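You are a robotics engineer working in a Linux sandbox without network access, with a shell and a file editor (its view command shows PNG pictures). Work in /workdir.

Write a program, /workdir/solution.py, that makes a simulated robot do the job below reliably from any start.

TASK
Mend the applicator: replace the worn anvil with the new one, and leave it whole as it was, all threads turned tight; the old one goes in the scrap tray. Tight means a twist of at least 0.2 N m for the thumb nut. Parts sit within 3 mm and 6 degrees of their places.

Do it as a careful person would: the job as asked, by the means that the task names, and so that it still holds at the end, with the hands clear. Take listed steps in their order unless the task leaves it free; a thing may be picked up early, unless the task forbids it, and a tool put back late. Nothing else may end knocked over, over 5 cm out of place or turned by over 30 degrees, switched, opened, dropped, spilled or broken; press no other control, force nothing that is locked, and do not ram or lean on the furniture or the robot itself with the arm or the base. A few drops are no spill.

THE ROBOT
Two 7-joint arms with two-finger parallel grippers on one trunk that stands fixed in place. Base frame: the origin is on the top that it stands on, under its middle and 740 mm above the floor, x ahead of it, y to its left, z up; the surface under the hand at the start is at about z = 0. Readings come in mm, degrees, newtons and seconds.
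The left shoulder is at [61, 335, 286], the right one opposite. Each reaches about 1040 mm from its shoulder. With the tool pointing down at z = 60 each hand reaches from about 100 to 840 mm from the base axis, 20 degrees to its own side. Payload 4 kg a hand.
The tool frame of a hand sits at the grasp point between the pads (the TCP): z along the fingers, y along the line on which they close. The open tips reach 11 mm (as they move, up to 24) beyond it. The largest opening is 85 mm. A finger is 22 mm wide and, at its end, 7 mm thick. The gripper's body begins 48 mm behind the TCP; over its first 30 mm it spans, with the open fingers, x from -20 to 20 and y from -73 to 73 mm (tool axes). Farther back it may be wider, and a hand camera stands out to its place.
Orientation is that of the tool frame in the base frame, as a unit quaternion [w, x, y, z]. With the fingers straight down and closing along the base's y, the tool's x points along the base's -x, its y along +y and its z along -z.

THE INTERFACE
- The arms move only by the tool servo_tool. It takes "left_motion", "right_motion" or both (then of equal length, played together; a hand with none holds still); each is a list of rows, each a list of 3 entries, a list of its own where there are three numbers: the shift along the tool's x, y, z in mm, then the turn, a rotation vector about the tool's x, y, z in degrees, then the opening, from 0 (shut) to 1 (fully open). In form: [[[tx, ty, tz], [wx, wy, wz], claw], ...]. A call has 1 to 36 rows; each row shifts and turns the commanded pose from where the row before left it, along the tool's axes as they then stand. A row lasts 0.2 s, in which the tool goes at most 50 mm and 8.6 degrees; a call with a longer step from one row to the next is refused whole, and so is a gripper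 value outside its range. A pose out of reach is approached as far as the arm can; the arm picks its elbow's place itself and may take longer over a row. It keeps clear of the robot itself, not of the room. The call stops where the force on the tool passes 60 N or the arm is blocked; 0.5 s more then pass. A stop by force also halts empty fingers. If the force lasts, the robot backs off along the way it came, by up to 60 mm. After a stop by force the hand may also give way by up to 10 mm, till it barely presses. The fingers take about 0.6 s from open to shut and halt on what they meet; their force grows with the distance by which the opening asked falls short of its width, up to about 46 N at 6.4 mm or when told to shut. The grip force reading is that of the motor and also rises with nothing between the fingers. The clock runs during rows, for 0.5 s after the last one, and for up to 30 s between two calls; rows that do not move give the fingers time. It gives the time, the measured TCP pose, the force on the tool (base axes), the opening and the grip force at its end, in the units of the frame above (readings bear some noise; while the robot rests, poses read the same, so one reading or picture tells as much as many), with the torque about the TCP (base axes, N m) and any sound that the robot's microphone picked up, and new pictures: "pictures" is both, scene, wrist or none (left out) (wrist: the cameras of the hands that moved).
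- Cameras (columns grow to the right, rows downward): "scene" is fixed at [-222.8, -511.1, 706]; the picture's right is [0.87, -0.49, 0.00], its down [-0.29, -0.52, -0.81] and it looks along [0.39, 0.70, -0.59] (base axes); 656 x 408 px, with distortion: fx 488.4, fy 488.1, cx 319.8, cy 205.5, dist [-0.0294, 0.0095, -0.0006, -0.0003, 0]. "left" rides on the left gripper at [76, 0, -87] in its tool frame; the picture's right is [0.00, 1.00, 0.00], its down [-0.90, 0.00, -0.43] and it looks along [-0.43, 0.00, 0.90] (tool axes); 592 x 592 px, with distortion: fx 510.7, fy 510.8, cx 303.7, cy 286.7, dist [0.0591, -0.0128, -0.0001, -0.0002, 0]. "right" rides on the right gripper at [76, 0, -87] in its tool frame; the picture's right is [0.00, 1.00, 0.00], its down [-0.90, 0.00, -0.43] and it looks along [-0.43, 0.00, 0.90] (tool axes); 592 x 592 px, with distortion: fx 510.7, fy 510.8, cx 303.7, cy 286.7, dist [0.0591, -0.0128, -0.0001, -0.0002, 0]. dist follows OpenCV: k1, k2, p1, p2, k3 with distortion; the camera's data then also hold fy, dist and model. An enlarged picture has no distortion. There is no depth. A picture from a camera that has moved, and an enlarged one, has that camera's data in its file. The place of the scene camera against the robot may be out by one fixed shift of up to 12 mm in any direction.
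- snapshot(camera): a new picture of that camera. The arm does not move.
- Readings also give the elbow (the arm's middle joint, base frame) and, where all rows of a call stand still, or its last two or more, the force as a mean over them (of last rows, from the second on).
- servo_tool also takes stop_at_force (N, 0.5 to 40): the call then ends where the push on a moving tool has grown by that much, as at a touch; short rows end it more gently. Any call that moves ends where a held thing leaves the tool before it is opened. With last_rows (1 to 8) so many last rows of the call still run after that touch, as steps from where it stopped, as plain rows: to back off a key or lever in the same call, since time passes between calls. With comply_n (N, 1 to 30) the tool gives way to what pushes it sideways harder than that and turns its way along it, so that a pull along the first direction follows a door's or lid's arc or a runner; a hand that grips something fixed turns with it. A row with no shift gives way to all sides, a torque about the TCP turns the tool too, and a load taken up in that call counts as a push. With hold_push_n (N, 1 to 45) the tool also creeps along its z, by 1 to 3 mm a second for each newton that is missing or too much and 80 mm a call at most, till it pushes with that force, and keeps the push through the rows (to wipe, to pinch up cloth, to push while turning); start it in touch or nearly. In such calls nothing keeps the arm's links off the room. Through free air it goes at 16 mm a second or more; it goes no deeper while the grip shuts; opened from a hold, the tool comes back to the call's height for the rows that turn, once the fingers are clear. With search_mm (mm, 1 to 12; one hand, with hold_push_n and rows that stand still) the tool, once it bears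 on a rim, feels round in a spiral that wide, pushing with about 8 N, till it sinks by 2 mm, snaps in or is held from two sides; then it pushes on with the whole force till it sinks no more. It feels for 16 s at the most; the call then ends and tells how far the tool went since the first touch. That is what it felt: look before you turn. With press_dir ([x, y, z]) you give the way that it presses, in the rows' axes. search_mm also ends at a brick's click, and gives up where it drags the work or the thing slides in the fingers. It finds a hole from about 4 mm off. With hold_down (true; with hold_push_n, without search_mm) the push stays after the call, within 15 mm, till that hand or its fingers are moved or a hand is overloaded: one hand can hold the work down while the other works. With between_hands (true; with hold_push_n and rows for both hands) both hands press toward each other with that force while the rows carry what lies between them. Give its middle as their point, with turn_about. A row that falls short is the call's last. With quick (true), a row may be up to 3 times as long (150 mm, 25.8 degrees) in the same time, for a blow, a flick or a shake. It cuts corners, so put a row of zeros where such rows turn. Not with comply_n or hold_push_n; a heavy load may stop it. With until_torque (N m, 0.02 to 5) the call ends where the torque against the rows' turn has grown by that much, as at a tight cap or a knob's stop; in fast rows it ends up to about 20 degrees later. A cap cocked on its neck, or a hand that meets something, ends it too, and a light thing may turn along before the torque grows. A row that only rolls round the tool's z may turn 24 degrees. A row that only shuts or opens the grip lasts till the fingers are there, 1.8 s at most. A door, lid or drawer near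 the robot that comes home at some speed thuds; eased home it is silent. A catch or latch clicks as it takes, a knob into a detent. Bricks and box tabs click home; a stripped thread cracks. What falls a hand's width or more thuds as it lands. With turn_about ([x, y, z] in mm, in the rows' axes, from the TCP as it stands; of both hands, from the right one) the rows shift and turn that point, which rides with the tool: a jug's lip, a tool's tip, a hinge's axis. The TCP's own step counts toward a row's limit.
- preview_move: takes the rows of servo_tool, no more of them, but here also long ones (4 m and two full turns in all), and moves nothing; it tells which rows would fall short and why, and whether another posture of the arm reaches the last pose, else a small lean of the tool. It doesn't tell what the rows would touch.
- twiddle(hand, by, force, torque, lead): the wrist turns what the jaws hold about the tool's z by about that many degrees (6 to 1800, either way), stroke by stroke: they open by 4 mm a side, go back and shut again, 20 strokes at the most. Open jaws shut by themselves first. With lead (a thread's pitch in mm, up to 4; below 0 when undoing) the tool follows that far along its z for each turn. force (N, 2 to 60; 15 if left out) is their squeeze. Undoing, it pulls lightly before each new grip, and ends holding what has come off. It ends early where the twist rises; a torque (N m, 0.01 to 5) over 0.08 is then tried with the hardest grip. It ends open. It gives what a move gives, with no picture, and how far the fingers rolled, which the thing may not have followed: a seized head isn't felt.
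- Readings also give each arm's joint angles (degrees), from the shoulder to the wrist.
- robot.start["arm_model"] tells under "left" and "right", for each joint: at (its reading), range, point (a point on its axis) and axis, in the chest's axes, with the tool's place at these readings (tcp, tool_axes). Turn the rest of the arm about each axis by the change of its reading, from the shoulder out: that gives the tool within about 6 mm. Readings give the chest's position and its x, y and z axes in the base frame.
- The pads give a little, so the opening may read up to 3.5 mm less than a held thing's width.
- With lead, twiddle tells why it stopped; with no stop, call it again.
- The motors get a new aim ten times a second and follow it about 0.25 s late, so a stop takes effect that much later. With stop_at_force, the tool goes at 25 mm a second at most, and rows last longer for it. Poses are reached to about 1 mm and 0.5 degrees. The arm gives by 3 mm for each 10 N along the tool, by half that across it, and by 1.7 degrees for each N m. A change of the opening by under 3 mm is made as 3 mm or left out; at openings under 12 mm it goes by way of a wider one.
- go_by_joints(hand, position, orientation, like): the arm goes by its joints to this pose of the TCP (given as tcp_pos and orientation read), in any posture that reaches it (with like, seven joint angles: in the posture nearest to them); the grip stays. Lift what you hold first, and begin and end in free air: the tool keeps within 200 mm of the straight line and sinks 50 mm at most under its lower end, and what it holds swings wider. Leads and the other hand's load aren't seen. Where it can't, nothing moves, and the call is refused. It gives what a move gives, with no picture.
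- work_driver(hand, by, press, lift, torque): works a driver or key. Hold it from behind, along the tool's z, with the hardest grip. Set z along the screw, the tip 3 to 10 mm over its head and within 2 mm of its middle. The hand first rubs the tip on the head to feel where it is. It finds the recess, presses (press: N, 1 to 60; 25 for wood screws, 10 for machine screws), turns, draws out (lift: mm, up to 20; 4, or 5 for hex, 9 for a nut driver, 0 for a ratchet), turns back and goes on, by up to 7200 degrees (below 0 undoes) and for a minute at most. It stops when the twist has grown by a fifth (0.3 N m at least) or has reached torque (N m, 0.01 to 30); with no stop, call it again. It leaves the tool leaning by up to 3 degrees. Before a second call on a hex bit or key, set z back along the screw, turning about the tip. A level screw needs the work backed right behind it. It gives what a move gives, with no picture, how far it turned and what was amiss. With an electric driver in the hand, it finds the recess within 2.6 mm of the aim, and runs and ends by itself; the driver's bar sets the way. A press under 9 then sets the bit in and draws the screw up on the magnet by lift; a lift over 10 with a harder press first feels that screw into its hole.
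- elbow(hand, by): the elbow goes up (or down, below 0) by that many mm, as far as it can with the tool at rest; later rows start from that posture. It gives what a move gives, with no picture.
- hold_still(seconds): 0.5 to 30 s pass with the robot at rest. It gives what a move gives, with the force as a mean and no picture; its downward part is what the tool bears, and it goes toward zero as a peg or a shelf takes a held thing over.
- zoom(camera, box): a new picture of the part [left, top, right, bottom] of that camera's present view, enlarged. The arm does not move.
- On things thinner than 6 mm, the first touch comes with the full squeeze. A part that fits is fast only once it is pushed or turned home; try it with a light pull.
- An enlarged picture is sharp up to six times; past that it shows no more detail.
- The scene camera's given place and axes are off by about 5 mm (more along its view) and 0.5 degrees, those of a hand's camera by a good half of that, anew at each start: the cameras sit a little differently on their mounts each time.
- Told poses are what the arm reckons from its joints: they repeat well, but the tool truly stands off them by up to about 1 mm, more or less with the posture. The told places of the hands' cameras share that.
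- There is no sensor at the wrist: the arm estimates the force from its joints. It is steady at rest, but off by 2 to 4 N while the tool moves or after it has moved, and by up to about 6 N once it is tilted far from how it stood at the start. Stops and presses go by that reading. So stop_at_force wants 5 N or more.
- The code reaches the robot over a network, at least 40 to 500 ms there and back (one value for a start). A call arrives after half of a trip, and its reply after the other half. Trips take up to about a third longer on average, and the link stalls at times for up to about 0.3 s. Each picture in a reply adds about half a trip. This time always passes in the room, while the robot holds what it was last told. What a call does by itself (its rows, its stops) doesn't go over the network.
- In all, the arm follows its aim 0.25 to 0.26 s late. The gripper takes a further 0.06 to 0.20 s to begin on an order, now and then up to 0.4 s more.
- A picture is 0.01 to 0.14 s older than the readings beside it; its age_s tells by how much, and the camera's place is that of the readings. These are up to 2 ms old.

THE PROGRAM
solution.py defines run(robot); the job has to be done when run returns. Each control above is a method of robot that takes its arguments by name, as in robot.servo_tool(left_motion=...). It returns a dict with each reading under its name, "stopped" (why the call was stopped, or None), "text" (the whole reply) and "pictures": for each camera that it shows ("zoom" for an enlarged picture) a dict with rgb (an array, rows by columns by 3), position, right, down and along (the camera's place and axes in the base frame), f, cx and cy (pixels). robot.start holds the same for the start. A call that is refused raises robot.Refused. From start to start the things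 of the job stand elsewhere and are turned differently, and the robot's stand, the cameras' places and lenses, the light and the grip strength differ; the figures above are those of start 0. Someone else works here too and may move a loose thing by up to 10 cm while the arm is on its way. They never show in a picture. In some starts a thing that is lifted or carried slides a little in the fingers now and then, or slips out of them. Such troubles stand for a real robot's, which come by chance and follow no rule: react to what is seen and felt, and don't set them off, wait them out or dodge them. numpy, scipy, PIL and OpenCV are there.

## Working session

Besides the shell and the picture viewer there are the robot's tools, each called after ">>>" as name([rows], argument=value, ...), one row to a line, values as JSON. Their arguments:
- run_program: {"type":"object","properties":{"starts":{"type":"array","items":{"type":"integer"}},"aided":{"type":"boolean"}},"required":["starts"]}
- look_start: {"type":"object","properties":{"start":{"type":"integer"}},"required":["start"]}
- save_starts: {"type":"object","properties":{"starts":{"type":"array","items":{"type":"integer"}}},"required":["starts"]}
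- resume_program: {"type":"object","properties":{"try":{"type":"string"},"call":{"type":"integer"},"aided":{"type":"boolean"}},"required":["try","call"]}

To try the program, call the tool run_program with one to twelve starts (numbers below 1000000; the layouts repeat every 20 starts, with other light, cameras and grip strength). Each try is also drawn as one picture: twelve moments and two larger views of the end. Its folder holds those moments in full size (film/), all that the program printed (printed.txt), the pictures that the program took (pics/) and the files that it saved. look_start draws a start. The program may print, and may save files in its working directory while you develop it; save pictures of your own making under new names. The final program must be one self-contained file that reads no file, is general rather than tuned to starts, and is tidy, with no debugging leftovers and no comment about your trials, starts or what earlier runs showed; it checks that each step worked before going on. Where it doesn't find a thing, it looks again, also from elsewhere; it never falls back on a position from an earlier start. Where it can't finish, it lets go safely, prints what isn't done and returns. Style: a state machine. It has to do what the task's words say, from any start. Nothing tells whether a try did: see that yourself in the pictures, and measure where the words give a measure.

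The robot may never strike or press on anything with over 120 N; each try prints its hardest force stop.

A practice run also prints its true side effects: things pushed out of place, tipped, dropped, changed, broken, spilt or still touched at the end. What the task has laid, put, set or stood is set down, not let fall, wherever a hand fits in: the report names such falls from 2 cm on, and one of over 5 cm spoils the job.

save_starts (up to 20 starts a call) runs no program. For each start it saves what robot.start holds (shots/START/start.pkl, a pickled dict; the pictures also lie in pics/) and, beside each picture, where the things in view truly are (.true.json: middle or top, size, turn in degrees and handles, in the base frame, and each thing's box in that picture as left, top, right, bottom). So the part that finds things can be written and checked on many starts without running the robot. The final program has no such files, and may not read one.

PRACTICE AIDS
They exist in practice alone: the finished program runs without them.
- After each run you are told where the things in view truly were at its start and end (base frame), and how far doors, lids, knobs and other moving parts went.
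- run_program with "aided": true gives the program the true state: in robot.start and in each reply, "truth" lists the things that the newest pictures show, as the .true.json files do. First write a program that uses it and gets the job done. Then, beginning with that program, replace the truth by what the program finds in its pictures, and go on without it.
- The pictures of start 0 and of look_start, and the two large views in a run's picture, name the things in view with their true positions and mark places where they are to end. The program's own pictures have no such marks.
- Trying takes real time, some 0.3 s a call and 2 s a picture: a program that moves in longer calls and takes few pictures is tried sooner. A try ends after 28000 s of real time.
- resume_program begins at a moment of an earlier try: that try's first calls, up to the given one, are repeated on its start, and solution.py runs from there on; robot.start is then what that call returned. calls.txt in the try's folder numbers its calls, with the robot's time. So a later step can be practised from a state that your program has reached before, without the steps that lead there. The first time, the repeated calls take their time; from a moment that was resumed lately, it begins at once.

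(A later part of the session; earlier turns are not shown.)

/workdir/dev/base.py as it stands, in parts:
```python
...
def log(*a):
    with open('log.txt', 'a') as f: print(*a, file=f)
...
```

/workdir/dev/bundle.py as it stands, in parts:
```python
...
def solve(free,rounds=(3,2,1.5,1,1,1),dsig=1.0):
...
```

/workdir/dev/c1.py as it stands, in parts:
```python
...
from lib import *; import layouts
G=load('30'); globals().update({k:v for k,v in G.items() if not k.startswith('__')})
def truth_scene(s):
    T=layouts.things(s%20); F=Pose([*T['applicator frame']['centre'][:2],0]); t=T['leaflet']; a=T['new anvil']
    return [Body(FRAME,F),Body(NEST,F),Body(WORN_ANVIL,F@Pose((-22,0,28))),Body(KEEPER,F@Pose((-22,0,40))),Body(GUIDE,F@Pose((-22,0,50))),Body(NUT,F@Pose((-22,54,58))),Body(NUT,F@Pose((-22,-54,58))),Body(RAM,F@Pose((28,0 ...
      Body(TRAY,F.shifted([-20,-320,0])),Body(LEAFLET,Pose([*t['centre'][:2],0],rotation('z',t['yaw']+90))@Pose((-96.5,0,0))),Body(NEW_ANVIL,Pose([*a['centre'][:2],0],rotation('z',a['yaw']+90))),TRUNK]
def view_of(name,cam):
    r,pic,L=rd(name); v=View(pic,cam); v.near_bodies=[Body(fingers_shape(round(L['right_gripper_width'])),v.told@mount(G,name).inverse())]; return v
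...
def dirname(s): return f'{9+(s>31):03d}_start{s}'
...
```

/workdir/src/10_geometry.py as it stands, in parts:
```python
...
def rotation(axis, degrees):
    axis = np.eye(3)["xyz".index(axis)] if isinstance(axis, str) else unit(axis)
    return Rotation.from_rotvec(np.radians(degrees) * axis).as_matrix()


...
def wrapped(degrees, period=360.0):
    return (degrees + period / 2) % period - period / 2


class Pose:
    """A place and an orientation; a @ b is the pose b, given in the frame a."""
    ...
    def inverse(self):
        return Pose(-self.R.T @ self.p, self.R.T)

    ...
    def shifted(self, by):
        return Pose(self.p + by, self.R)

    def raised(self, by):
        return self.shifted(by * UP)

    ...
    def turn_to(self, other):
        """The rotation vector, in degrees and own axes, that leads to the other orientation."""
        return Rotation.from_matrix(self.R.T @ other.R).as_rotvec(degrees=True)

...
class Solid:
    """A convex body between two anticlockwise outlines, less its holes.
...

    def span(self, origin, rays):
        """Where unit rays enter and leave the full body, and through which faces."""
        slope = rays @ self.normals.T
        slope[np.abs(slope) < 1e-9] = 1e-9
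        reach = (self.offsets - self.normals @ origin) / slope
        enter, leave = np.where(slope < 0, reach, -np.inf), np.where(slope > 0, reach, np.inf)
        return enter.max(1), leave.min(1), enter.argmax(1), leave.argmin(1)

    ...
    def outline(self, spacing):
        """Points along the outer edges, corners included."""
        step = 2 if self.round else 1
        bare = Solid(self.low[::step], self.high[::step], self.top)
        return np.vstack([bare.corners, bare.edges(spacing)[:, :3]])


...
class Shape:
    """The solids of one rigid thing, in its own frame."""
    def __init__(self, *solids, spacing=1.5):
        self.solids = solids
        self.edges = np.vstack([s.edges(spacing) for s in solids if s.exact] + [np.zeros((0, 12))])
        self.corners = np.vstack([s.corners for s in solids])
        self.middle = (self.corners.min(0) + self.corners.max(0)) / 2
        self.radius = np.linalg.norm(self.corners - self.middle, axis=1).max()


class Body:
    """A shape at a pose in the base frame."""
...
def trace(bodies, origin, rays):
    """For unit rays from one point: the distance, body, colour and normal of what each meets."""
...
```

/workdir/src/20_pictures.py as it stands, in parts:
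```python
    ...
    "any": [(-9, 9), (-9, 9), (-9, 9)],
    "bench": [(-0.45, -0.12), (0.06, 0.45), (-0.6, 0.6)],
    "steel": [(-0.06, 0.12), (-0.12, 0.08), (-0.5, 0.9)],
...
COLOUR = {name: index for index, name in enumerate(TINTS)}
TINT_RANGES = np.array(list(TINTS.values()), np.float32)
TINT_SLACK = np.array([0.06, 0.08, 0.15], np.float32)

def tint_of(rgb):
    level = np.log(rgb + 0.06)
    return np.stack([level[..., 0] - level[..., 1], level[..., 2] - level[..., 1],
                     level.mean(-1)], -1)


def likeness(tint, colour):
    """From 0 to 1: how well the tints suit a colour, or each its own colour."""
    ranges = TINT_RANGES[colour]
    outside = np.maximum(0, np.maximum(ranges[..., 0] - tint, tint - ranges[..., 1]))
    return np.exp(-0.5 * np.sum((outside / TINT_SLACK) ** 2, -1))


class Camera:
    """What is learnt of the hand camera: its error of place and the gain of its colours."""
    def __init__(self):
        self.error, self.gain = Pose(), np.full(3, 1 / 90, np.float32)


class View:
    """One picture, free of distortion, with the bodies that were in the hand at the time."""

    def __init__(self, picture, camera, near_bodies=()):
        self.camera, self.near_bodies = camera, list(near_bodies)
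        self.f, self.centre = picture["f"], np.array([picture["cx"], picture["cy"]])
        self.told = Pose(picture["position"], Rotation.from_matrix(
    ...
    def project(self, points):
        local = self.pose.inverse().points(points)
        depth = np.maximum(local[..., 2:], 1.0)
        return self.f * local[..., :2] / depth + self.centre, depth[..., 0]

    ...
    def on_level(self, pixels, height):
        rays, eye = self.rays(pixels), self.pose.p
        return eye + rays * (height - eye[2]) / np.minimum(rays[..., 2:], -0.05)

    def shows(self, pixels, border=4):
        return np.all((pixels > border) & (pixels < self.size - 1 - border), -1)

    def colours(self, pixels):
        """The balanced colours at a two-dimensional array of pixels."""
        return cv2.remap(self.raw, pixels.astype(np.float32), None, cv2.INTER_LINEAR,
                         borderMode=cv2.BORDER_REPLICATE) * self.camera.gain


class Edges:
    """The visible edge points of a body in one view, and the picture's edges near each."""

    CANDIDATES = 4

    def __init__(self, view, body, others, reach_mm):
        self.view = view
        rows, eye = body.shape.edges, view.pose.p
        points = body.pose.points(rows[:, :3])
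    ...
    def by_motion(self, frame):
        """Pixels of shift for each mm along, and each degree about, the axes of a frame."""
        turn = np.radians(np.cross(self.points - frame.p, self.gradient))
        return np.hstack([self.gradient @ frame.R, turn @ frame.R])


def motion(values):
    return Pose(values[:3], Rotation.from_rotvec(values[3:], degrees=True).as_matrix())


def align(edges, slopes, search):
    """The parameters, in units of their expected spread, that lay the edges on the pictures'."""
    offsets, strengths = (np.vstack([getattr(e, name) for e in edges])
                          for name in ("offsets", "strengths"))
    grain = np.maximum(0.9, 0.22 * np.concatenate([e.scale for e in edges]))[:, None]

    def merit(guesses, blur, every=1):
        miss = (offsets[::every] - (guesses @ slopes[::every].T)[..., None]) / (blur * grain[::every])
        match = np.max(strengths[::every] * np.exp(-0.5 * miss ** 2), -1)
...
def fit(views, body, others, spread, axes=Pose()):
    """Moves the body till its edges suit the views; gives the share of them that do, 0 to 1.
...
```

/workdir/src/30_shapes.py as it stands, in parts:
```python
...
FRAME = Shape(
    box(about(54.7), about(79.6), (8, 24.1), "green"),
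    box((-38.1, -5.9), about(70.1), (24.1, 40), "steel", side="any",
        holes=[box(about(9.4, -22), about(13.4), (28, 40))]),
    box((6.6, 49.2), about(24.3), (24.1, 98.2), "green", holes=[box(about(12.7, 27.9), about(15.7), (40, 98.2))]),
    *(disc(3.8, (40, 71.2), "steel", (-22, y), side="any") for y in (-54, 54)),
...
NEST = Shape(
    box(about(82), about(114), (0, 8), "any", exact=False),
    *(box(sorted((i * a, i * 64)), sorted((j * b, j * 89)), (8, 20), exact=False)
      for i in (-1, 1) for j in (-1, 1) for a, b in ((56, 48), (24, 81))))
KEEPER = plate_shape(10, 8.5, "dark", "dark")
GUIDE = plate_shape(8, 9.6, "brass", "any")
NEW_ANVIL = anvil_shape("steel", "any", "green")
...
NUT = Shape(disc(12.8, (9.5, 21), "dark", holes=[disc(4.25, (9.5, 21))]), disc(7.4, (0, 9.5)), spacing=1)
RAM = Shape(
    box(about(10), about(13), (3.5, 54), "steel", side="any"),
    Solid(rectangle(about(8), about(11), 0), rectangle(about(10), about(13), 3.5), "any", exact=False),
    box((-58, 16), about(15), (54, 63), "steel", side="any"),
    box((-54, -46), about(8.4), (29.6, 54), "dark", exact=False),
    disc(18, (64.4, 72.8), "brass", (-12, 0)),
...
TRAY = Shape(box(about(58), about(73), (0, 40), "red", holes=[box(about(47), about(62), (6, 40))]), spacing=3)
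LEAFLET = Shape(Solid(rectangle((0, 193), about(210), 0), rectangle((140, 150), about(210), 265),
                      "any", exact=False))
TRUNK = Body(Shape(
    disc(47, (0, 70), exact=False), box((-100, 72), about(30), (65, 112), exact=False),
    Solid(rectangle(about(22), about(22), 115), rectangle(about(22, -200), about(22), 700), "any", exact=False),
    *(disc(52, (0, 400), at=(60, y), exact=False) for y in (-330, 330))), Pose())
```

```bash
cd /workdir; python - <<'E'
s=open('src/20_pictures.py').read()
a=s.index('    "bench": [('); b=s.index("}\nCOLOUR")
s=s[:a]+'''    "bench": [(-0.27, -0.15), (0.12, 0.27), (-0.9, 0.6)],
    "steel": [(-0.03, 0.09), (-0.11, 0.03), (-0.7, 0.8)],
    "green": [(-1.3, -0.5), (-0.8, -0.22), (-1.6, 0.1)],
    "brass": [(0.15, 0.36), (-1.2, -0.62), (-1.3, 0.5)],
    "dark": [(-0.2, 0.18), (-0.2, 0.17), (-3, -0.75)],
    "red": [(0.9, 2.5), (-0.35, 0.3), (-2, 0.2)],
    "brown": [(0.25, 0.7), (-0.6, -0.22), (-2.2, -0.2)],
    "white": [(0.0, 0.1), (-0.11, 0.02), (0.35, 2)],
'''+s[b:]
s=s.replace("TINT_SLACK = np.array([0.06, 0.08, 0.15], np.float32)","TINT_SLACK = np.array([0.05, 0.06, 0.15], np.float32)\nBENCH_RGB = np.array([0.81, 1.01, 1.23], np.float32)")
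s=s.replace('''np.full(3, 1 / 90, np.float32)
''','''np.full(3, 1 / 90, np.float32)

    def balance(self, views):
        """Sets the gain so that the blue bench top has its known colour."""
        rgb = np.vstack([view.raw[::4, ::4].reshape(-1, 3) for view in views])
        blue = (rgb[:, 2] > 1.2 * rgb[:, 0]) & (rgb[:, 2] > 1.05 * rgb[:, 1]) & (rgb[:, 1] > 40)
        if blue.mean() > 0.02:
            self.gain = BENCH_RGB / np.median(rgb[blue], 0)
''')
s=s.replace('''class Edges:''','''class Edges:''')
s+='''

def calibrate(views, body, fingers_view):
    """Finds the camera's error of place, from a body seen from several sides and the fingers."""
    camera, fingers = fingers_view.camera, fingers_view.near_bodies[0]
    support = 0.0
    for share, reach in ((1, 12), (0.6, 5), (0.3, 2), (0.3, 1.5)):
        spread = share * np.r_[3, 3, 4, 0.4, 0.4, 0.4, 3, 3, 1, 0.02, 0.02, 1]
        frame = Pose(body.middle)
        edges = [Edges(view, body, [], reach) for view in views]
        slopes = [np.hstack([-e.by_motion(e.view.pose), e.by_motion(frame)]) for e in edges]
        edges.append(Edges(fingers_view, fingers, [], reach))
        slopes.append(np.pad(-edges[-1].by_motion(fingers_view.pose), ((0, 0), (0, 6))))
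        found, support = align(edges, np.vstack(slopes) * spread, search=reach > 2)
        camera.error = camera.error @ motion((found * spread)[:6])
        body.pose = frame @ motion((found * spread)[6:]) @ frame.inverse() @ body.pose
    return support
'''
open('src/20_pictures.py','w').write(s)
s=open('src/10_geometry.py').read()
s=s.replace('''    def span(self''','''    def moved(self, pose):
        return Solid(pose.points(self.low), pose.points(self.high), self.top, self.side,
                     [hole.moved(pose) for hole in self.holes], self.exact)

    def span(self''')
s=s.replace('''        self.solids = solids
''','''        self.solids = solids
        self.colours = {COLOUR[name] for s in solids for name in (s.top, s.side)}
''')
open('src/10_geometry.py','w').write(s)
s=open('src/30_shapes.py').read()
s=s.replace('(0, 8), "any", exact=False)','(0, 8), "steel", side="any", exact=False)')
s+='''
# Where each part sits in the frame, whose x runs from the anvil to the tower.
SEATS = {"anvil": Pose((-22, 0, 28)), "keeper": Pose((-22, 0, 40)), "guide": Pose((-22, 0, 50)),
         "far nut": Pose((-22, 54, 58)), "near nut": Pose((-22, -54, 58)), "ram": Pose((28, 0, 46))}
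APPLICATOR = Shape(*FRAME.solids, *(
    solid.moved(SEATS[seat]) for seat, shape in
    (("keeper", KEEPER), ("guide", GUIDE), ("far nut", NUT), ("near nut", NUT), ("ram", RAM))
    for solid in shape.solids), spacing=2)
'''
open('src/30_shapes.py','w').write(s)
E
cat > src/40_search.py <<'E'
# ---------------------------------------------------------------- searching the bench

CELL = 3.0
GRID_CORNER, GRID_SIZE = np.array([-240.0, -540.0]), np.array([310, 390])


def cells_of(points):
    """The row and column of the map of the bench under each point."""
    index = np.clip(np.round((points[..., :2] - GRID_CORNER) / CELL), 0, GRID_SIZE - 1).astype(int)
    return index[..., 0], index[..., 1]


class Ground:
    """Where the bench top has been seen bare, and its outline."""

    def __init__(self, views):
        rows, columns = np.indices(GRID_SIZE)
        points = np.stack([rows * CELL + GRID_CORNER[0], columns * CELL + GRID_CORNER[1], 0 * rows], -1)
        bare = np.zeros(GRID_SIZE, np.uint8)
        for view in views:
            pixels = view.project(points)[0]
            bare |= view.shows(pixels) & (likeness(tint_of(view.colours(pixels)), COLOUR["bench"]) > 0.3)
        bare = cv2.morphologyEx(bare, cv2.MORPH_OPEN, np.ones((5, 5)))
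        self.bare = cv2.morphologyEx(bare, cv2.MORPH_CLOSE, np.ones((5, 5))) > 0
        self.bench = np.zeros(GRID_SIZE, np.uint8)
        if bare.any():
            cv2.fillConvexPoly(self.bench, cv2.convexHull(cv2.findNonZero(bare)), 1)


class Evidence:
    """A coarse copy of a view: how far each cell speaks for a colour and against what is known."""

    def __init__(self, view, shape, known, ground):
        self.view, self.shape = view, shape
        depth = view.project(view.on_level(view.size / 2, shape.middle[2]))[1]
        self.step = max(1.5, shape.radius / 20 * view.f / depth)
        count = (view.size / self.step).astype(int)
        self.grid = np.stack(np.meshgrid(*map(np.arange, count)), -1) * self.step
        tint = tint_of(view.colours(self.grid))
        rays = view.rays(self.grid.reshape(-1, 2))
        distance, which, colour, _ = (a.reshape(*count[::-1], -1)[..., 0]
                                      for a in trace([*known, *view.near_bodies], view.pose.p, rays))
        height = view.pose.p[2] + np.where(which < 0, 1e4, distance) * rays[:, 2].reshape(which.shape)
        on_bench = ground.bench[cells_of(view.on_level(self.grid, 0))] > 0
        self.open = np.where(which < 0, on_bench, height < 45)
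        expected = likeness(tint, np.where(which < 0, COLOUR["bench"], colour))
        expected = cv2.dilate(expected * (which >= 0), np.ones((3, 3))).clip(expected)
        self.odds = {}
        for c in shape.colours:
            suits = 0.4 if c == COLOUR["any"] else likeness(tint, c)
            self.odds[c] = (self.open * np.log((suits + 0.1) / (expected + 0.1))).astype(np.float32)

    def blobs(self, count=4):
        """The cells round which most of the shape's colours lie unexplained."""
        mass = np.max([odds for c, odds in self.odds.items() if c != COLOUR["any"]], 0).clip(0)
        mass = cv2.GaussianBlur(mass, (0, 0), 7)
        peaks = np.argwhere((mass >= cv2.dilate(mass, np.ones((15, 15)))) & (mass > 0.08))
        return sorted(peaks[:, ::-1], key=lambda cell: -mass[cell[1], cell[0]])[:count]

    def match(self, cell, rest, spins):
        """The mean odds and the pose of the best way to lay the shape, so resting, near a cell."""
        view, half, margin = self.view, 24, 40
        middle = rest.points(self.shape.middle)
        place = view.on_level(cell * self.step, middle[2])
        window = np.stack(np.meshgrid(*[np.arange(-half, half + 1)] * 2), -1)
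        rays = view.rays((cell + window.reshape(-1, 2)) * self.step)
        crops = {c: np.pad(odds, margin)[cell[1]:cell[1] + 2 * margin + 1, cell[0]:cell[0] + 2 * margin + 1]
                 for c, odds in self.odds.items()}
        best = (-np.inf, None)
        for spin in spins:
            pose = Pose(place, rotation("z", spin)) @ rest.shifted(-middle)
            colour = trace([Body(self.shape, pose)], view.pose.p, rays)[2].reshape(window.shape[:2])
            score = sum(cv2.matchTemplate(crop, np.float32(colour == c), cv2.TM_CCORR)
                        for c, crop in crops.items())
            _, top, _, shift = cv2.minMaxLoc(score)
            if top > best[0]:
                found = view.on_level((cell + shift - (margin - half)) * self.step, middle[2])
                best = (top, pose.shifted(found - place), np.sum(colour >= 0))
        return best[0] / max(best[2], 1), best[1]


def candidates(views, shape, rests, period, known, ground):
    """Likely poses of a shape that rests on the bench, as (odds, pose, view), the best first."""
    found = []
    for view in views:
        evidence = Evidence(view, shape, known, ground)
        for cell, rest in itertools.product(evidence.blobs(), rests):
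            upright = rest.R[2, 2] ** 2 > 0.99
            spins = np.arange(0, period if upright else 360, 10)
            found.append((*evidence.match(cell, rest, spins), view))
    return sorted(found, key=lambda entry: -entry[0])


def find_leaflet(views):
    """The leaning leaflet, from the white margin of its board against the bench; or None."""
    across, up = np.linspace(-200, 200, 21), np.linspace(0.04, 0.8, 12)
    slope = np.array([140, 0, 265])
    sides = [[slope * t + (0, side * y, 0) for t in up for side in (-1, 1)] for y in (205, 222)]
    inside = np.vstack([[slope * 0.02 + (0, y, 0) for y in across], sides[0]])
    outside = np.vstack([[(-10, y, 0) for y in across], sides[1]])
    points, sign = np.vstack([inside, outside]), np.repeat([1, -1], [len(inside), len(outside)])
    maps = []
    for view in views:
        grid = np.stack(np.meshgrid(*(np.arange(0, n, 2) for n in view.size)), -1)
        tint = tint_of(view.colours(grid))
        hidden = trace([TRUNK, *view.near_bodies], view.pose.p, view.rays(grid.reshape(-1, 2)))[1] >= 0
        white = likeness(tint, COLOUR["white"]) - likeness(tint, COLOUR["bench"])
        maps.append(np.where(hidden.reshape(white.shape), 0, white).astype(np.float32))

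    def merit(guesses, blur):
        turned = Rotation.from_euler("z", guesses[:, 2:], degrees=True).as_matrix()
        placed = points @ turned.transpose(0, 2, 1) + (guesses * [1, 1, 0])[:, None]
        total = np.zeros(len(guesses))
        for view, white in zip(views, maps):
            pixels = view.project(placed)[0]
            value = cv2.remap(cv2.GaussianBlur(white, (0, 0), blur), np.float32(pixels / 2), None,
                              cv2.INTER_LINEAR)
            total += np.sum(value * sign * view.shows(pixels), 1)
        return total

    random = np.random.default_rng(0)
    guesses = random.uniform([150, -300, -60], [620, 600, 60], (30000, 3))
    for blur in (5, 3, 2, 1.5, 1):
        best = guesses[np.argsort(-merit(guesses, blur))[:150]]
        guesses = np.repeat(best, 30, 0) + random.normal(size=(4500, 3)) * [2, 6, 0.8] * blur
    if merit(best[:1], 1)[0] < 15:
        return None
    return Body(LEAFLET, Pose(best[0] * [1, 1, 0], rotation("z", best[0, 2])))
E
sed -i "s/G=load('30')/G=load('40')/" dev/c1.py
cat > dev/c3.py <<'E'
from c1 import *
import time
def yaw(P): return np.degrees(np.arctan2(P.R[1,0],P.R[0,0]))
for s in map(int,sys.argv[1:]):
    t0=time.time(); cam=Camera(); T=truth_scene(s); V=[view_of(f'{dirname(s)}/{n}',cam) for n in('sC','sA','sB')]; cam.balance(V)
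    L=find_leaflet(V); g=Ground(V); t1=time.time(); known=[TRUNK,L]
    c=candidates(V,APPLICATOR,[Pose()],360,known,g); F=Body(APPLICATOR,c[0][1]); e0=F.pose.p-T[0].pose.p; sup=fit([c[0][2]],F,known,[4,4,2,.05,.05,4]); t2=time.time()
    C=[view_of(f'{dirname(s)}/{n}',cam) for n in('c0','c1','c2') if glob.glob(f'/workdir/runs/{dirname(s)}/{n}.pkl')]
    sc=calibrate(C,F,view_of(f'{dirname(s)}/f26',cam)); t3=time.time()
    known+=[F,Body(NEST,F.pose)]; ct=candidates(V,TRAY,[Pose()],180,known,g); Tr=Body(TRAY,ct[0][1]); st=fit([ct[0][2]],Tr,known,[4,4,.5,.05,.05,4]); known.append(Tr)
    ca=candidates(V,NEW_ANVIL,[Pose()],180,known,g); t4=time.time()
    print(s,'leaf',(L.pose.p-T[9].pose.p)[:2],'%.1f'%(yaw(L.pose)-yaw(T[9].pose)),'| F %.2f/%.2f'%(c[0][0],max([x[0] for x in c if np.linalg.norm(x[1].p-F.pose.p)>40]+[-9])),e0[:2],'%.2f %.2f'%(sup,sc),F.pose.p-T[0].pose.p,'%.2f'%yaw(F.pose),'cam',cam.error.p,Pose().turn_to(cam.error))
    print('    tray %.2f %.2f'%(ct[0][0],st),(Tr.pose.p-T[8].pose.p)[:2],'%.0f'%yaw(Tr.pose),'anvil',' '.join('%.2f:%.0fmm,%.0fdeg'%(x[0],np.linalg.norm(x[1].p-T[10].pose.p),wrapped(yaw(x[1])-yaw(T[10].pose),180)) for x in ca[:4]),'t %.1f %.1f %.1f %.1f'%(t1-t0,t2-t1,t3-t2,t4-t3),flush=True)
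E
export OMP_NUM_THREADS=1 OPENBLAS_NUM_THREADS=1; python dev/c3.py 20 21 22 23 24 25 26 27 28 29 > /tmp/a 2>&1 & python dev/c3.py 30 31 32 33 35 36 37 38 39 > /tmp/b 2>&1; wait; cat /tmp/a /tmp/b
```

```text
20 leaf [ 5.55 -4.13] 0.2 | F 1.98/0.01 [-2.48 -1.85] 0.65 0.63 [-0.53  0.28  0.09] -0.34 cam [-0.55 -0.38  1.44] [ 0.15 -0.29 -0.12]
    tray 2.22 0.58 [ 0.68 -2.39] -0 anvil 0.39:1mm,-2deg 0.30:1mm,-2deg 0.23:539mm,58deg 0.14:89mm,-2deg t 1.6 1.1 0.7 1.1
21 leaf [ 2.77 -0.33] -0.3 | F 1.93/-9.00 [ 4.   -2.49] 0.64 0.62 [ 0.48 -0.68 -0.18] 0.27 cam [-2.25  3.13  1.55] [ 0.13  0.06 -0.34]
    tray 2.22 0.62 [ 3.25 -4.14] 0 anvil 0.32:2mm,2deg 0.29:1mm,2deg 0.13:1mm,2deg 0.12:310mm,32deg t 1.5 0.7 0.7 1.1
22 leaf [ 3.97 -2.  ] -0.5 | F 1.95/-9.00 [-2.53  0.89] 0.64 0.60 [ 0.05 -1.5  -0.17] 0.08 cam [ 0.72  2.04 -3.92] [ 0.34  0.18 -0.21]
    tray 2.23 0.63 [ 2.32 -5.42] -0 anvil 0.43:2mm,0deg 0.13:2mm,0deg 0.11:540mm,90deg 0.06:472mm,-80deg t 1.6 0.8 0.7 1.0
23 leaf [ 3.04 -1.2 ] -0.3 | F 1.87/0.02 [2.56 0.19] 0.55 0.60 [ 0.37 -0.92  0.56] 0.30 cam [3.36 2.78 5.5 ] [ 0.03  0.21 -0.15]
    tray 2.12 0.58 [-1.72 -4.89] 0 anvil 0.77:1mm,-6deg 0.64:3mm,-6deg 0.13:222mm,24deg 0.13:462mm,-76deg t 1.6 1.2 0.7 1.1
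24 leaf [3.63 0.08] -1.0 | F 1.79/-9.00 [2.37 2.24] 0.64 0.59 [ 0.13 -0.1  -0.25] -0.25 cam [-1.46  2.76  0.19] [0.2  0.15 0.17]
    tray 2.24 0.56 [ 1.68 -2.59] -0 anvil 0.84:1mm,2deg 0.54:1mm,2deg 0.45:1mm,2deg 0.11:146mm,12deg t 1.5 1.0 1.1 1.5
25 leaf [4.97 0.95] -0.5 | F 1.76/0.00 [-0.4   1.76] 0.66 0.60 [ 0.79 -0.67 -9.72] 0.27 cam [-0.27 -3.23  1.77] [0.36 0.05 0.02]
    tray 2.12 0.70 [2.21 7.12] 0 anvil 1.13:574mm,79deg 1.05:551mm,-21deg 1.02:572mm,-41deg 1.01:427mm,9deg t 2.2 1.0 0.8 1.3
26 leaf [-1.15  1.91] 1.0 | F 1.81/0.00 [1.04 1.02] 0.52 0.60 [-1.    1.18 -0.32] -0.49 cam [-0.17  3.26 -0.53] [ 0.11 -0.27  0.73]
    tray 2.16 0.56 [-5.31 -0.44] -0 anvil 0.44:2mm,3deg 0.36:394mm,43deg 0.35:2mm,3deg 0.32:441mm,-27deg t 1.6 0.9 0.8 1.2
27 leaf [ 3.48 -1.43] 0.5 | F 1.96/0.00 [-4.34  1.34] 0.58 0.64 [ 0.74  0.11 -0.28] 0.28 cam [ 2.26 -0.93 -0.87] [ 0.52  0.08 -0.31]
    tray 1.81 0.48 [-2.04  2.69] 1 anvil 0.75:2mm,-1deg 0.65:1mm,-1deg 0.57:2mm,-1deg 0.40:415mm,-51deg t 2.0 1.0 0.6 1.5
28 leaf [ 1.94 -2.38] 0.3 | F 1.82/-9.00 [-2.51  3.93] 0.63 0.60 [-0.5   0.36  0.07] -0.28 cam [ 1.46  0.08 -0.72] [ 0.04 -0.15  0.31]
    tray 2.20 0.55 [ 1.1  -1.68] -0 anvil 0.43:2mm,-4deg 0.14:530mm,-34deg 0.13:182mm,6deg 0.10:279mm,76deg t 1.6 0.8 0.8 1.4
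29 leaf [ 3.1  -3.36] -1.1 | F 1.88/0.04 [-1.12 -1.58] 0.66 0.62 [ 0.27  0.92 -0.61] -0.25 cam [-1.36 -0.07 -4.14] [0.2  0.08 0.24]
    tray 2.23 0.50 [-2.92  3.92] 0 anvil 0.29:2mm,3deg 0.17:3mm,3deg 0.17:150mm,-37deg 0.16:482mm,53deg t 1.7 1.3 0.8 1.2
30 leaf [ 4.42 -0.85] 0.3 | F 1.82/0.00 [ 2.24 -4.28] 0.59 0.62 [ 0.47  0.02 -0.17] 0.08 cam [-0.28 -0.42  1.26] [-0.11 -0.16 -0.2 ]
    tray 2.15 0.53 [-1.76  2.04] 0 anvil 0.38:1mm,1deg 0.27:2mm,1deg 0.09:68mm,-29deg 0.06:586mm,41deg t 1.6 0.9 0.8 1.2
31 leaf [2.2  1.28] 0.4 | F 1.90/0.00 [-2.01 -1.95] 0.65 0.60 [ 0.11 -0.86  0.53] 0.20 cam [-3.09 -0.04 -4.59] [-0.07  0.47 -0.13]
    tray 2.29 0.64 [ 3.18 -5.32] 0 anvil 0.51:3mm,-1deg 0.30:2mm,-1deg 0.22:456mm,-61deg 0.09:403mm,-51deg t 1.5 1.0 0.8 1.1
32 leaf [1.19 4.86] 0.2 | F 1.73/-9.00 [-1.77 -1.42] 0.65 0.62 [-0.15  1.45 -0.18] -0.17 cam [ 1.46  0.93 -3.32] [-0.21 -0.26 -0.04]
    tray 2.26 0.48 [-2.81  3.42] -0 anvil 0.91:3mm,-1deg 0.85:2mm,-1deg 0.77:2mm,-1deg 0.39:263mm,59deg t 1.5 0.8 0.7 1.1
33 leaf [ 0.13 -4.58] 1.5 | F 1.85/-9.00 [1.76 0.11] 0.56 0.61 [-0.41 -1.35  0.49] 0.08 cam [-0.5   2.25 -1.12] [-0.06  0.19 -0.1 ]
    tray 2.22 0.63 [-3.33 -5.74] 0 anvil 0.47:3mm,-3deg -0.00:328mm,87deg -0.44:359mm,17deg -0.62:363mm,47deg t 1.5 0.8 0.7 0.9
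35 leaf [ 8.62 -2.26] -0.2 | F 1.87/0.00 [-1.77 -0.87] 0.65 0.63 [ 0.71 -0.62  0.47] 0.21 cam [-2.65 -1.01 -2.63] [ 0.39  0.28 -0.31]
    tray 2.26 0.66 [-1.45 -4.63] 0 anvil 0.35:1mm,1deg 0.32:652mm,61deg 0.29:1mm,1deg 0.27:153mm,-9deg t 2.1 0.9 0.8 1.3
36 leaf [ 3.63 -1.49] -0.4 | F 1.91/0.00 [2.66 1.39] 0.61 0.59 [ 1.12  0.48 -0.42] -0.04 cam [-0.67  1.69  1.34] [ 0.2   0.21 -0.13]
    tray 2.21 0.58 [1.33 5.39] 0 anvil 0.73:0mm,1deg 0.41:1mm,1deg 0.36:2mm,11deg 0.17:368mm,1deg t 1.8 0.9 0.8 1.3
37 leaf [2.2  2.55] 0.2 | F 1.90/-9.00 [-4.09  1.09] 0.54 0.61 [-0.94  1.87 -0.18] -0.53 cam [-0.43 -1.23  0.26] [ 0.33 -0.11  0.49]
    tray 2.14 0.53 [-4.43  5.63] -0 anvil 0.30:115mm,54deg 0.28:324mm,-66deg 0.27:452mm,74deg 0.25:133mm,64deg t 1.7 0.8 0.8 1.4
38 leaf [2.6  4.12] -0.5 | F 1.85/-9.00 [3.21 3.08] 0.68 0.63 [-0.59  1.55  1.23] -0.40 cam [3.29 1.09 0.53] [-0.25 -0.2   0.36]
    tray 2.25 0.63 [-4.31 -1.72] -0 anvil 0.52:3mm,2deg 0.41:3mm,2deg 0.23:337mm,-68deg 0.22:314mm,12deg t 2.1 0.8 0.8 1.4
39 leaf [ 3.31 -1.13] 0.3 | F 1.94/0.01 [-0.74 -3.3 ] 0.64 0.60 [ 0.86 -1.05  0.25] 0.34 cam [-4.52  1.65 -4.23] [ 0.36  0.29 -0.45]
    tray 2.20 0.58 [-1.51 -4.53] 0 anvil 0.23:2mm,6deg 0.11:561mm,76deg 0.09:280mm,76deg 0.08:2mm,-4deg t 1.7 1.3 0.8 1.4
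```

```bash
cd /workdir; python - <<'E'
s=open('src/20_pictures.py').read()
a=s.index("def align(")
s=s[:a]+'''def align(edges, slopes, so_far, search):
    """The change of parameters that lays the edges on the pictures', and the share that then fit.

    Parameters count in units of their expected spread; `so_far` is how far they have gone.
    """
    offsets, strengths = (np.vstack([getattr(e, name) for e in edges])
                          for name in ("offsets", "strengths"))
    grain = np.maximum(0.9, 0.22 * np.concatenate([e.scale for e in edges]))[:, None]

    def merit(guesses, blur, every=1):
        miss = (offsets[::every] - (guesses @ slopes[::every].T)[..., None]) / (blur * grain[::every])
        match = np.max(strengths[::every] * np.exp(-0.5 * miss ** 2), -1)
        return every * np.log(match + 0.1).sum(-1) - 4 * np.sum((guesses + so_far) ** 2, -1)

    def descend(guess, blurs):
        for blur in blurs:
            miss = (offsets - (slopes @ guess)[:, None]) / (blur * grain)
            match = strengths * np.exp(-0.5 * miss ** 2)
            mass = match.sum(1) + 1e-9
            weighted = slopes.T * mass / (mass + 0.1) / (2 * blur * grain[:, 0]) ** 2
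            guess = np.linalg.solve(weighted @ slopes + np.eye(len(guess)),
                                    weighted @ (np.sum(match * offsets, 1) / mass) - so_far)
        return guess

    fine = [2, 2, 1.5, 1.5, 1, 1, 1, 1]
    found = [descend(0 * so_far, fine)]
    if search:
        guesses = np.random.default_rng(0).normal(size=(1200, len(so_far))) - so_far
        ranks = np.argsort(-merit(guesses, 5, 1 + len(slopes) // 300))
        found += [descend(guess, [6, 5, 4, 4, 3, 3] + fine) for guess in guesses[ranks[:8]]]
    best = found[np.argmax(merit(np.array(found), 1))]
    miss = (offsets - (slopes @ best)[:, None]) / (1.5 * grain)
    return best, float(np.mean(np.max(strengths * np.exp(-0.5 * miss ** 2), 1)))


def fit(views, body, others, spread, axes=Pose()):
    """Moves the body till its edges suit the views; gives the share of them that do, 0 to 1.

    `spread` is how far it may be off, in mm along and degrees about the given axes.
    """
    spread, so_far, support = np.array(spread, float), np.zeros(6), 0.0
    widest = 1 + 2.5 * spread[:3].max() + 1.5 * np.radians(spread[3:].max()) * body.shape.radius
    for reach in (widest, min(widest, 3), 1.5):
        frame = Pose(body.middle, axes.R)
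        edges = [Edges(view, body, others, reach) for view in views]
        if sum(e.count for e in edges) < 20:
            return 0.0
        slopes = np.vstack([e.by_motion(frame) for e in edges]) * spread
        found, support = align(edges, slopes, so_far, search=reach == widest)
        body.pose = frame @ motion(found * spread) @ frame.inverse() @ body.pose
        so_far += found
    return support


def agreement(views, body, others):
    """From 0 to 1: how well the worst suited of the body's colours shows where it should."""
    scores = {}
    for view in views:
        corners = view.project(body.pose.points(body.shape.corners))[0].clip(0, view.size - 1)
        grid = np.stack(np.meshgrid(*np.linspace(corners.min(0), corners.max(0), 70).T), -1)
        scene = [body] + [b for b in [*others, *view.near_bodies] if b is not body]
        _, which, colour, _ = trace(scene, view.pose.p, view.rays(grid.reshape(-1, 2)))
        tint = tint_of(view.colours(grid)).reshape(-1, 3)
        for c in body.shape.colours - {COLOUR["any"]}:
            scores.setdefault(c, []).extend(likeness(tint[(which == 0) & (colour == c)], c))
    return min((float(np.mean(values)) for values in scores.values() if len(values) > 40), default=0.0)


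def calibrate(views, body, fingers_view):
    """Finds the camera's error of place, from the fingers and a body seen from several sides."""
    camera, fingers = fingers_view.camera, fingers_view.near_bodies[0]
    seen = Body(fingers.shape, fingers.pose)
    camera.error, fingers_view.near_bodies = Pose(), []
    fit([fingers_view], seen, [], (3, 3, 4.5, 0.01, 0.01, 0.01), fingers_view.pose)
    camera.error = Pose((fingers.middle - seen.middle) @ fingers_view.told.R)
    body.pose = body.pose.raised(-body.pose.p[2])
    spread = np.r_[3, 3, 4.5, 0.4, 0.4, 0.4, 6, 6, 1, 0.02, 0.02, 2]
    so_far, support = np.r_[camera.error.p, np.zeros(9)] / spread, 0.0
    fit(views, body, [], (5, 5, 0.01, 0.01, 0.01, 2))
    for reach in (4, 2.5, 1.5):
        frame = Pose(body.middle)
        edges = [Edges(view, body, [], reach) for view in views]
        slopes = [np.hstack([-e.by_motion(e.view.pose), e.by_motion(frame)]) for e in edges]
        edges.append(Edges(fingers_view, fingers, [], reach))
        slopes.append(np.pad(-edges[-1].by_motion(fingers_view.pose), ((0, 0), (0, 6))))
        found, support = align(edges, np.vstack(slopes) * spread, so_far, search=reach > 3)
        camera.error = camera.error @ motion((found * spread)[:6])
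        body.pose = frame @ motion((found * spread)[6:]) @ frame.inverse() @ body.pose
        so_far += found
    return support
'''
open('src/20_pictures.py','w').write(s)
s=open('src/40_search.py').read()
s=s.replace("suits = 0.4 if","suits = 0.7 if").replace('''cv2.convexHull(cv2.findNonZero(bare)), 1)
''','''cv2.convexHull(cv2.findNonZero(bare)), 1)
        self.bench = cv2.erode(self.bench, np.ones((7, 7)))
''')
open('src/40_search.py','w').write(s)
s=open('dev/c3.py').read()
s=s.replace("; t4=time.time()","""; t4=time.time()
    z=[]
    for n in('anvil_far','a0','a1','a2'):
        if not glob.glob(f'/workdir/runs/{dirname(s)}/{n}.pkl'): continue
        v=view_of(f'{dirname(s)}/{n}',cam); cz=candidates([v],NEW_ANVIL,[Pose()],180,known,g)
        if not cz: z.append('none'); continue
        b=Body(NEW_ANVIL,cz[0][1]); su=fit([v],b,known,[2,2,.5,.05,.05,5]); z.append('%.2f/%.2f/%.2f %s %.1f'%(cz[0][0],su,agreement([v],b,known),np.round((b.pose.p-T[10].pose.p-(F.pose.p-T[0].pose.p))[:2],1),wrapped(yaw(b.pose)-yaw(T[10].pose),180)))
""").replace("print(s,'leaf',(L.pose.p-T[9].pose.p)[:2],'%.1f'%(yaw(L.pose)-yaw(T[9].pose)),'| F %.2f/%.2f'%(c[0][0],max([x[0] for x in c if np.linalg.norm(x[1].p-F.pose.p)>40]+[-9])),e0[:2],'%.2f %.2f'%(sup,sc),F.pose.p-T[0].pose.p,'%.2f'%yaw(F.pose),'cam',cam.error.p,Pose().turn_to(cam.error))","print(s,'%.2f'%sc,F.pose.p-T[0].pose.p,'%.2f'%yaw(F.pose),' '.join('%.2f:%.0f'%(x[0],np.linalg.norm(x[1].p-T[10].pose.p)) for x in ca[:4]),'|',' | '.join(z))")
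s=s[:s.index("    print('    tray")]
open('dev/c3.py','w').write(s)
E
export OMP_NUM_THREADS=1 OPENBLAS_NUM_THREADS=1; python dev/c3.py 20 21 22 23 24 25 26 27 28 29 > /tmp/a 2>&1 & python dev/c3.py 30 31 32 33 35 36 37 38 39 > /tmp/b 2>&1; wait; cat /tmp/a /tmp/b
```

```text
20 0.63 [-0.52  0.27  0.09] -0.35 0.67:1 0.61:1 0.25:404 0.19:89 | 0.68/0.65/0.82 [-0.4 -0.2] -0.1 | 0.72/0.64/0.72 [-0.3 -0.4] -0.9 | 1.16/0.51/0.55 [ 0.1 -0.3] 0.3 | 0.80/0.55/0.73 [-0.4 -0.7] 0.4
21 0.62 [ 0.48 -0.68 -0.19] 0.26 0.55:2 0.54:1 0.41:1 0.20:312 | 0.74/0.61/0.66 [-0.  -0.9] -0.3 | 0.91/0.47/0.70 [-0.6 -0.8] 0.2 | 0.94/0.46/0.71 [-0.1  0.4] 0.4 | 0.63/0.59/0.70 [-0.4 -1.1] -0.6
22 0.60 [ 0.04 -1.53 -0.12] 0.08 0.72:2 0.45:2 0.13:472 0.04:136 | 0.75/0.60/0.72 [ 0.  -0.6] 0.3 | 0.77/0.63/0.74 [-0.1  0. ] -0.2 | 0.82/0.49/0.71 [ 0.1 -0.3] -0.0 | 1.00/0.46/0.66 [-0.1  0.2] -0.3
23 0.60 [ 0.38 -0.93  0.53] 0.31 1.08:2 0.97:3 0.24:321 0.22:220 | 1.16/0.50/0.73 [ 0.5 -1.6] -0.5 | 0.87/0.60/0.68 [-0.3 -0.5] 0.5 | 0.90/0.52/0.70 [-0.1 -0.2] 0.3 | 1.30/0.49/0.52 [ 0.3 -0.8] -0.3
24 0.59 [ 0.12 -0.09 -0.24] -0.24 1.09:1 0.83:1 0.78:1 0.15:142 | 0.81/0.53/0.75 [-1.2  0.6] -0.2 | 0.73/0.66/0.76 [-0.5  0.2] -0.7 | 1.24/0.49/0.67 [-0.9  0.1] -0.0 | 0.81/0.50/0.70 [-1.1  0.4] -0.4
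25 0.62 [ 0.78 -0.66 -0.58] 0.22 0.47:2 0.32:579 0.21:271 0.20:445 | 0.59/0.61/0.78 [ 0.5 -0.7] 0.4 | 1.14/0.52/0.54 [-0.4  0.2] 1.0
26 0.60 [-1.    1.2  -0.32] -0.46 0.74:2 0.68:2 0.50:391 0.43:428 | 0.94/0.49/0.74 [-0.7  0. ] -0.1 | 1.19/0.44/0.53 [ 0.2 -0.5] -0.5 | 0.89/0.60/0.71 [0.3 0.3] 0.1 | 0.89/0.50/0.70 [ 0.5 -0.9] -0.4
27 0.64 [ 0.72  0.11 -0.26] 0.26 1.06:2 0.93:1 0.90:2 0.31:374 | 1.19/0.44/0.74 [1.3 1. ] -2.0 | 0.88/0.59/0.72 [-0.3  0.7] 1.0 | 0.99/0.53/0.72 [-0.7  0.6] 0.1 | 1.17/0.47/0.54 [-0.1  0.7] 0.3
28 0.60 [-0.5   0.37  0.06] -0.26 0.72:2 0.30:518 0.25:181 0.11:279 | 0.94/0.61/0.70 [-0.5  0.1] -0.7 | 0.88/0.63/0.70 [-0.8 -0.2] -0.8 | 1.01/0.47/0.53 [-0.7 -0.4] -0.3
29 0.62 [ 0.28  0.93 -0.57] -0.24 0.62:2 0.34:134 0.26:3 0.25:481 | 0.81/0.53/0.73 [1.  0.7] -0.6 | 0.79/0.55/0.73 [0.3 0.1] -0.8 | 1.20/0.51/0.53 [ 0.4 -0.2] -0.4 | 0.68/0.64/0.71 [-0.   0.5] 0.2
30 0.62 [ 0.48  0.02 -0.17] 0.07 0.71:1 0.61:2 0.12:68 0.08:336 | 0.69/0.58/0.80 [ 1.  -0.4] -0.4 | 0.86/0.56/0.68 [-0.1 -0.2] 0.1 | 1.25/0.52/0.54 [-0.  -0.2] -0.5 | 0.77/0.64/0.74 [ 0.5 -0.1] 0.4
31 0.60 [ 0.11 -0.84  0.51] 0.20 0.78:3 0.61:2 0.35:434 0.22:279 | 0.64/0.61/0.76 [-0.6 -1.4] 0.3 | 0.78/0.62/0.70 [-1.1 -0.6] -0.7 | 1.14/0.51/0.53 [-0.6  0. ] 0.3 | 0.83/0.56/0.75 [-0.9 -1.1] 0.4
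32 0.62 [-0.12  1.45 -0.18] -0.17 1.18:3 1.15:2 1.05:2 0.56:257 | 1.07/0.49/0.67 [-0.2  0.3] -1.4 | 0.99/0.68/0.72 [ 0.  -0.1] -1.1 | 1.22/0.50/0.57 [0.2 0.1] -0.3 | 0.84/0.60/0.68 [0.2 0. ] 0.0
33 0.61 [-0.42 -1.36  0.49] 0.08 0.77:3 0.03:322 -0.12:359 -0.27:360 | 0.89/0.63/0.72 [-1.5 -0.1] 1.3 | 0.91/0.65/0.68 [-1.1  0.6] 1.1 | 0.81/0.60/0.75 [-1.2  0.8] 0.1
35 0.63 [ 0.7  -0.62  0.47] 0.20 0.65:1 0.33:2 0.26:290 0.15:309 | 0.66/0.68/0.75 [-0.3 -0.8] 0.0 | 0.77/0.72/0.74 [-0.5  0. ] 0.1 | 0.86/0.53/0.68 [-0.8  0.3] 0.3 | 0.96/0.53/0.73 [-0.7 -0.1] 0.4
36 0.59 [ 1.15  0.48 -0.41] -0.06 0.99:0 0.71:1 0.66:2 0.26:368 | 0.75/0.54/0.76 [ 0.9 -0.4] -0.3 | 1.17/0.47/0.57 [-0.1 -0.1] 0.2 | 0.94/0.56/0.70 [-0.2 -0.1] 0.4 | 0.75/0.51/0.70 [-0.2 -0.5] -0.8
37 0.61 [-0.96  1.9  -0.19] -0.49 0.54:114 0.48:4 0.45:3 0.43:130 | 0.72/0.60/0.78 [-0.3  1.2] -0.6 | 0.94/0.56/0.72 [0.2 0.2] -1.0 | 0.96/0.52/0.56 [0.3 0.5] -0.7 | 0.71/0.65/0.72 [0.  0.4] 0.1
38 0.63 [-0.58  1.58  1.16] -0.39 0.80:3 0.73:3 0.35:416 0.34:103 | 0.77/0.50/0.73 [-1.1  0. ] -0.3 | 1.17/0.51/0.54 [-0.8  0.5] 0.6 | 1.01/0.56/0.73 [-0.5  1.5] 0.6 | 0.67/0.58/0.73 [-0.2 -0.4] -0.5
39 0.60 [ 0.86 -1.05  0.27] 0.32 0.52:2 0.39:2 0.10:280 0.09:130 | 0.71/0.62/0.78 [-0.6 -0.8] 0.8 | 0.71/0.59/0.72 [-1.   0.1] 0.3 | 0.83/0.44/0.65 [-1.4  0.3] 1.0 | 0.83/0.49/0.68 [-1.  -0.2] 0.9
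```

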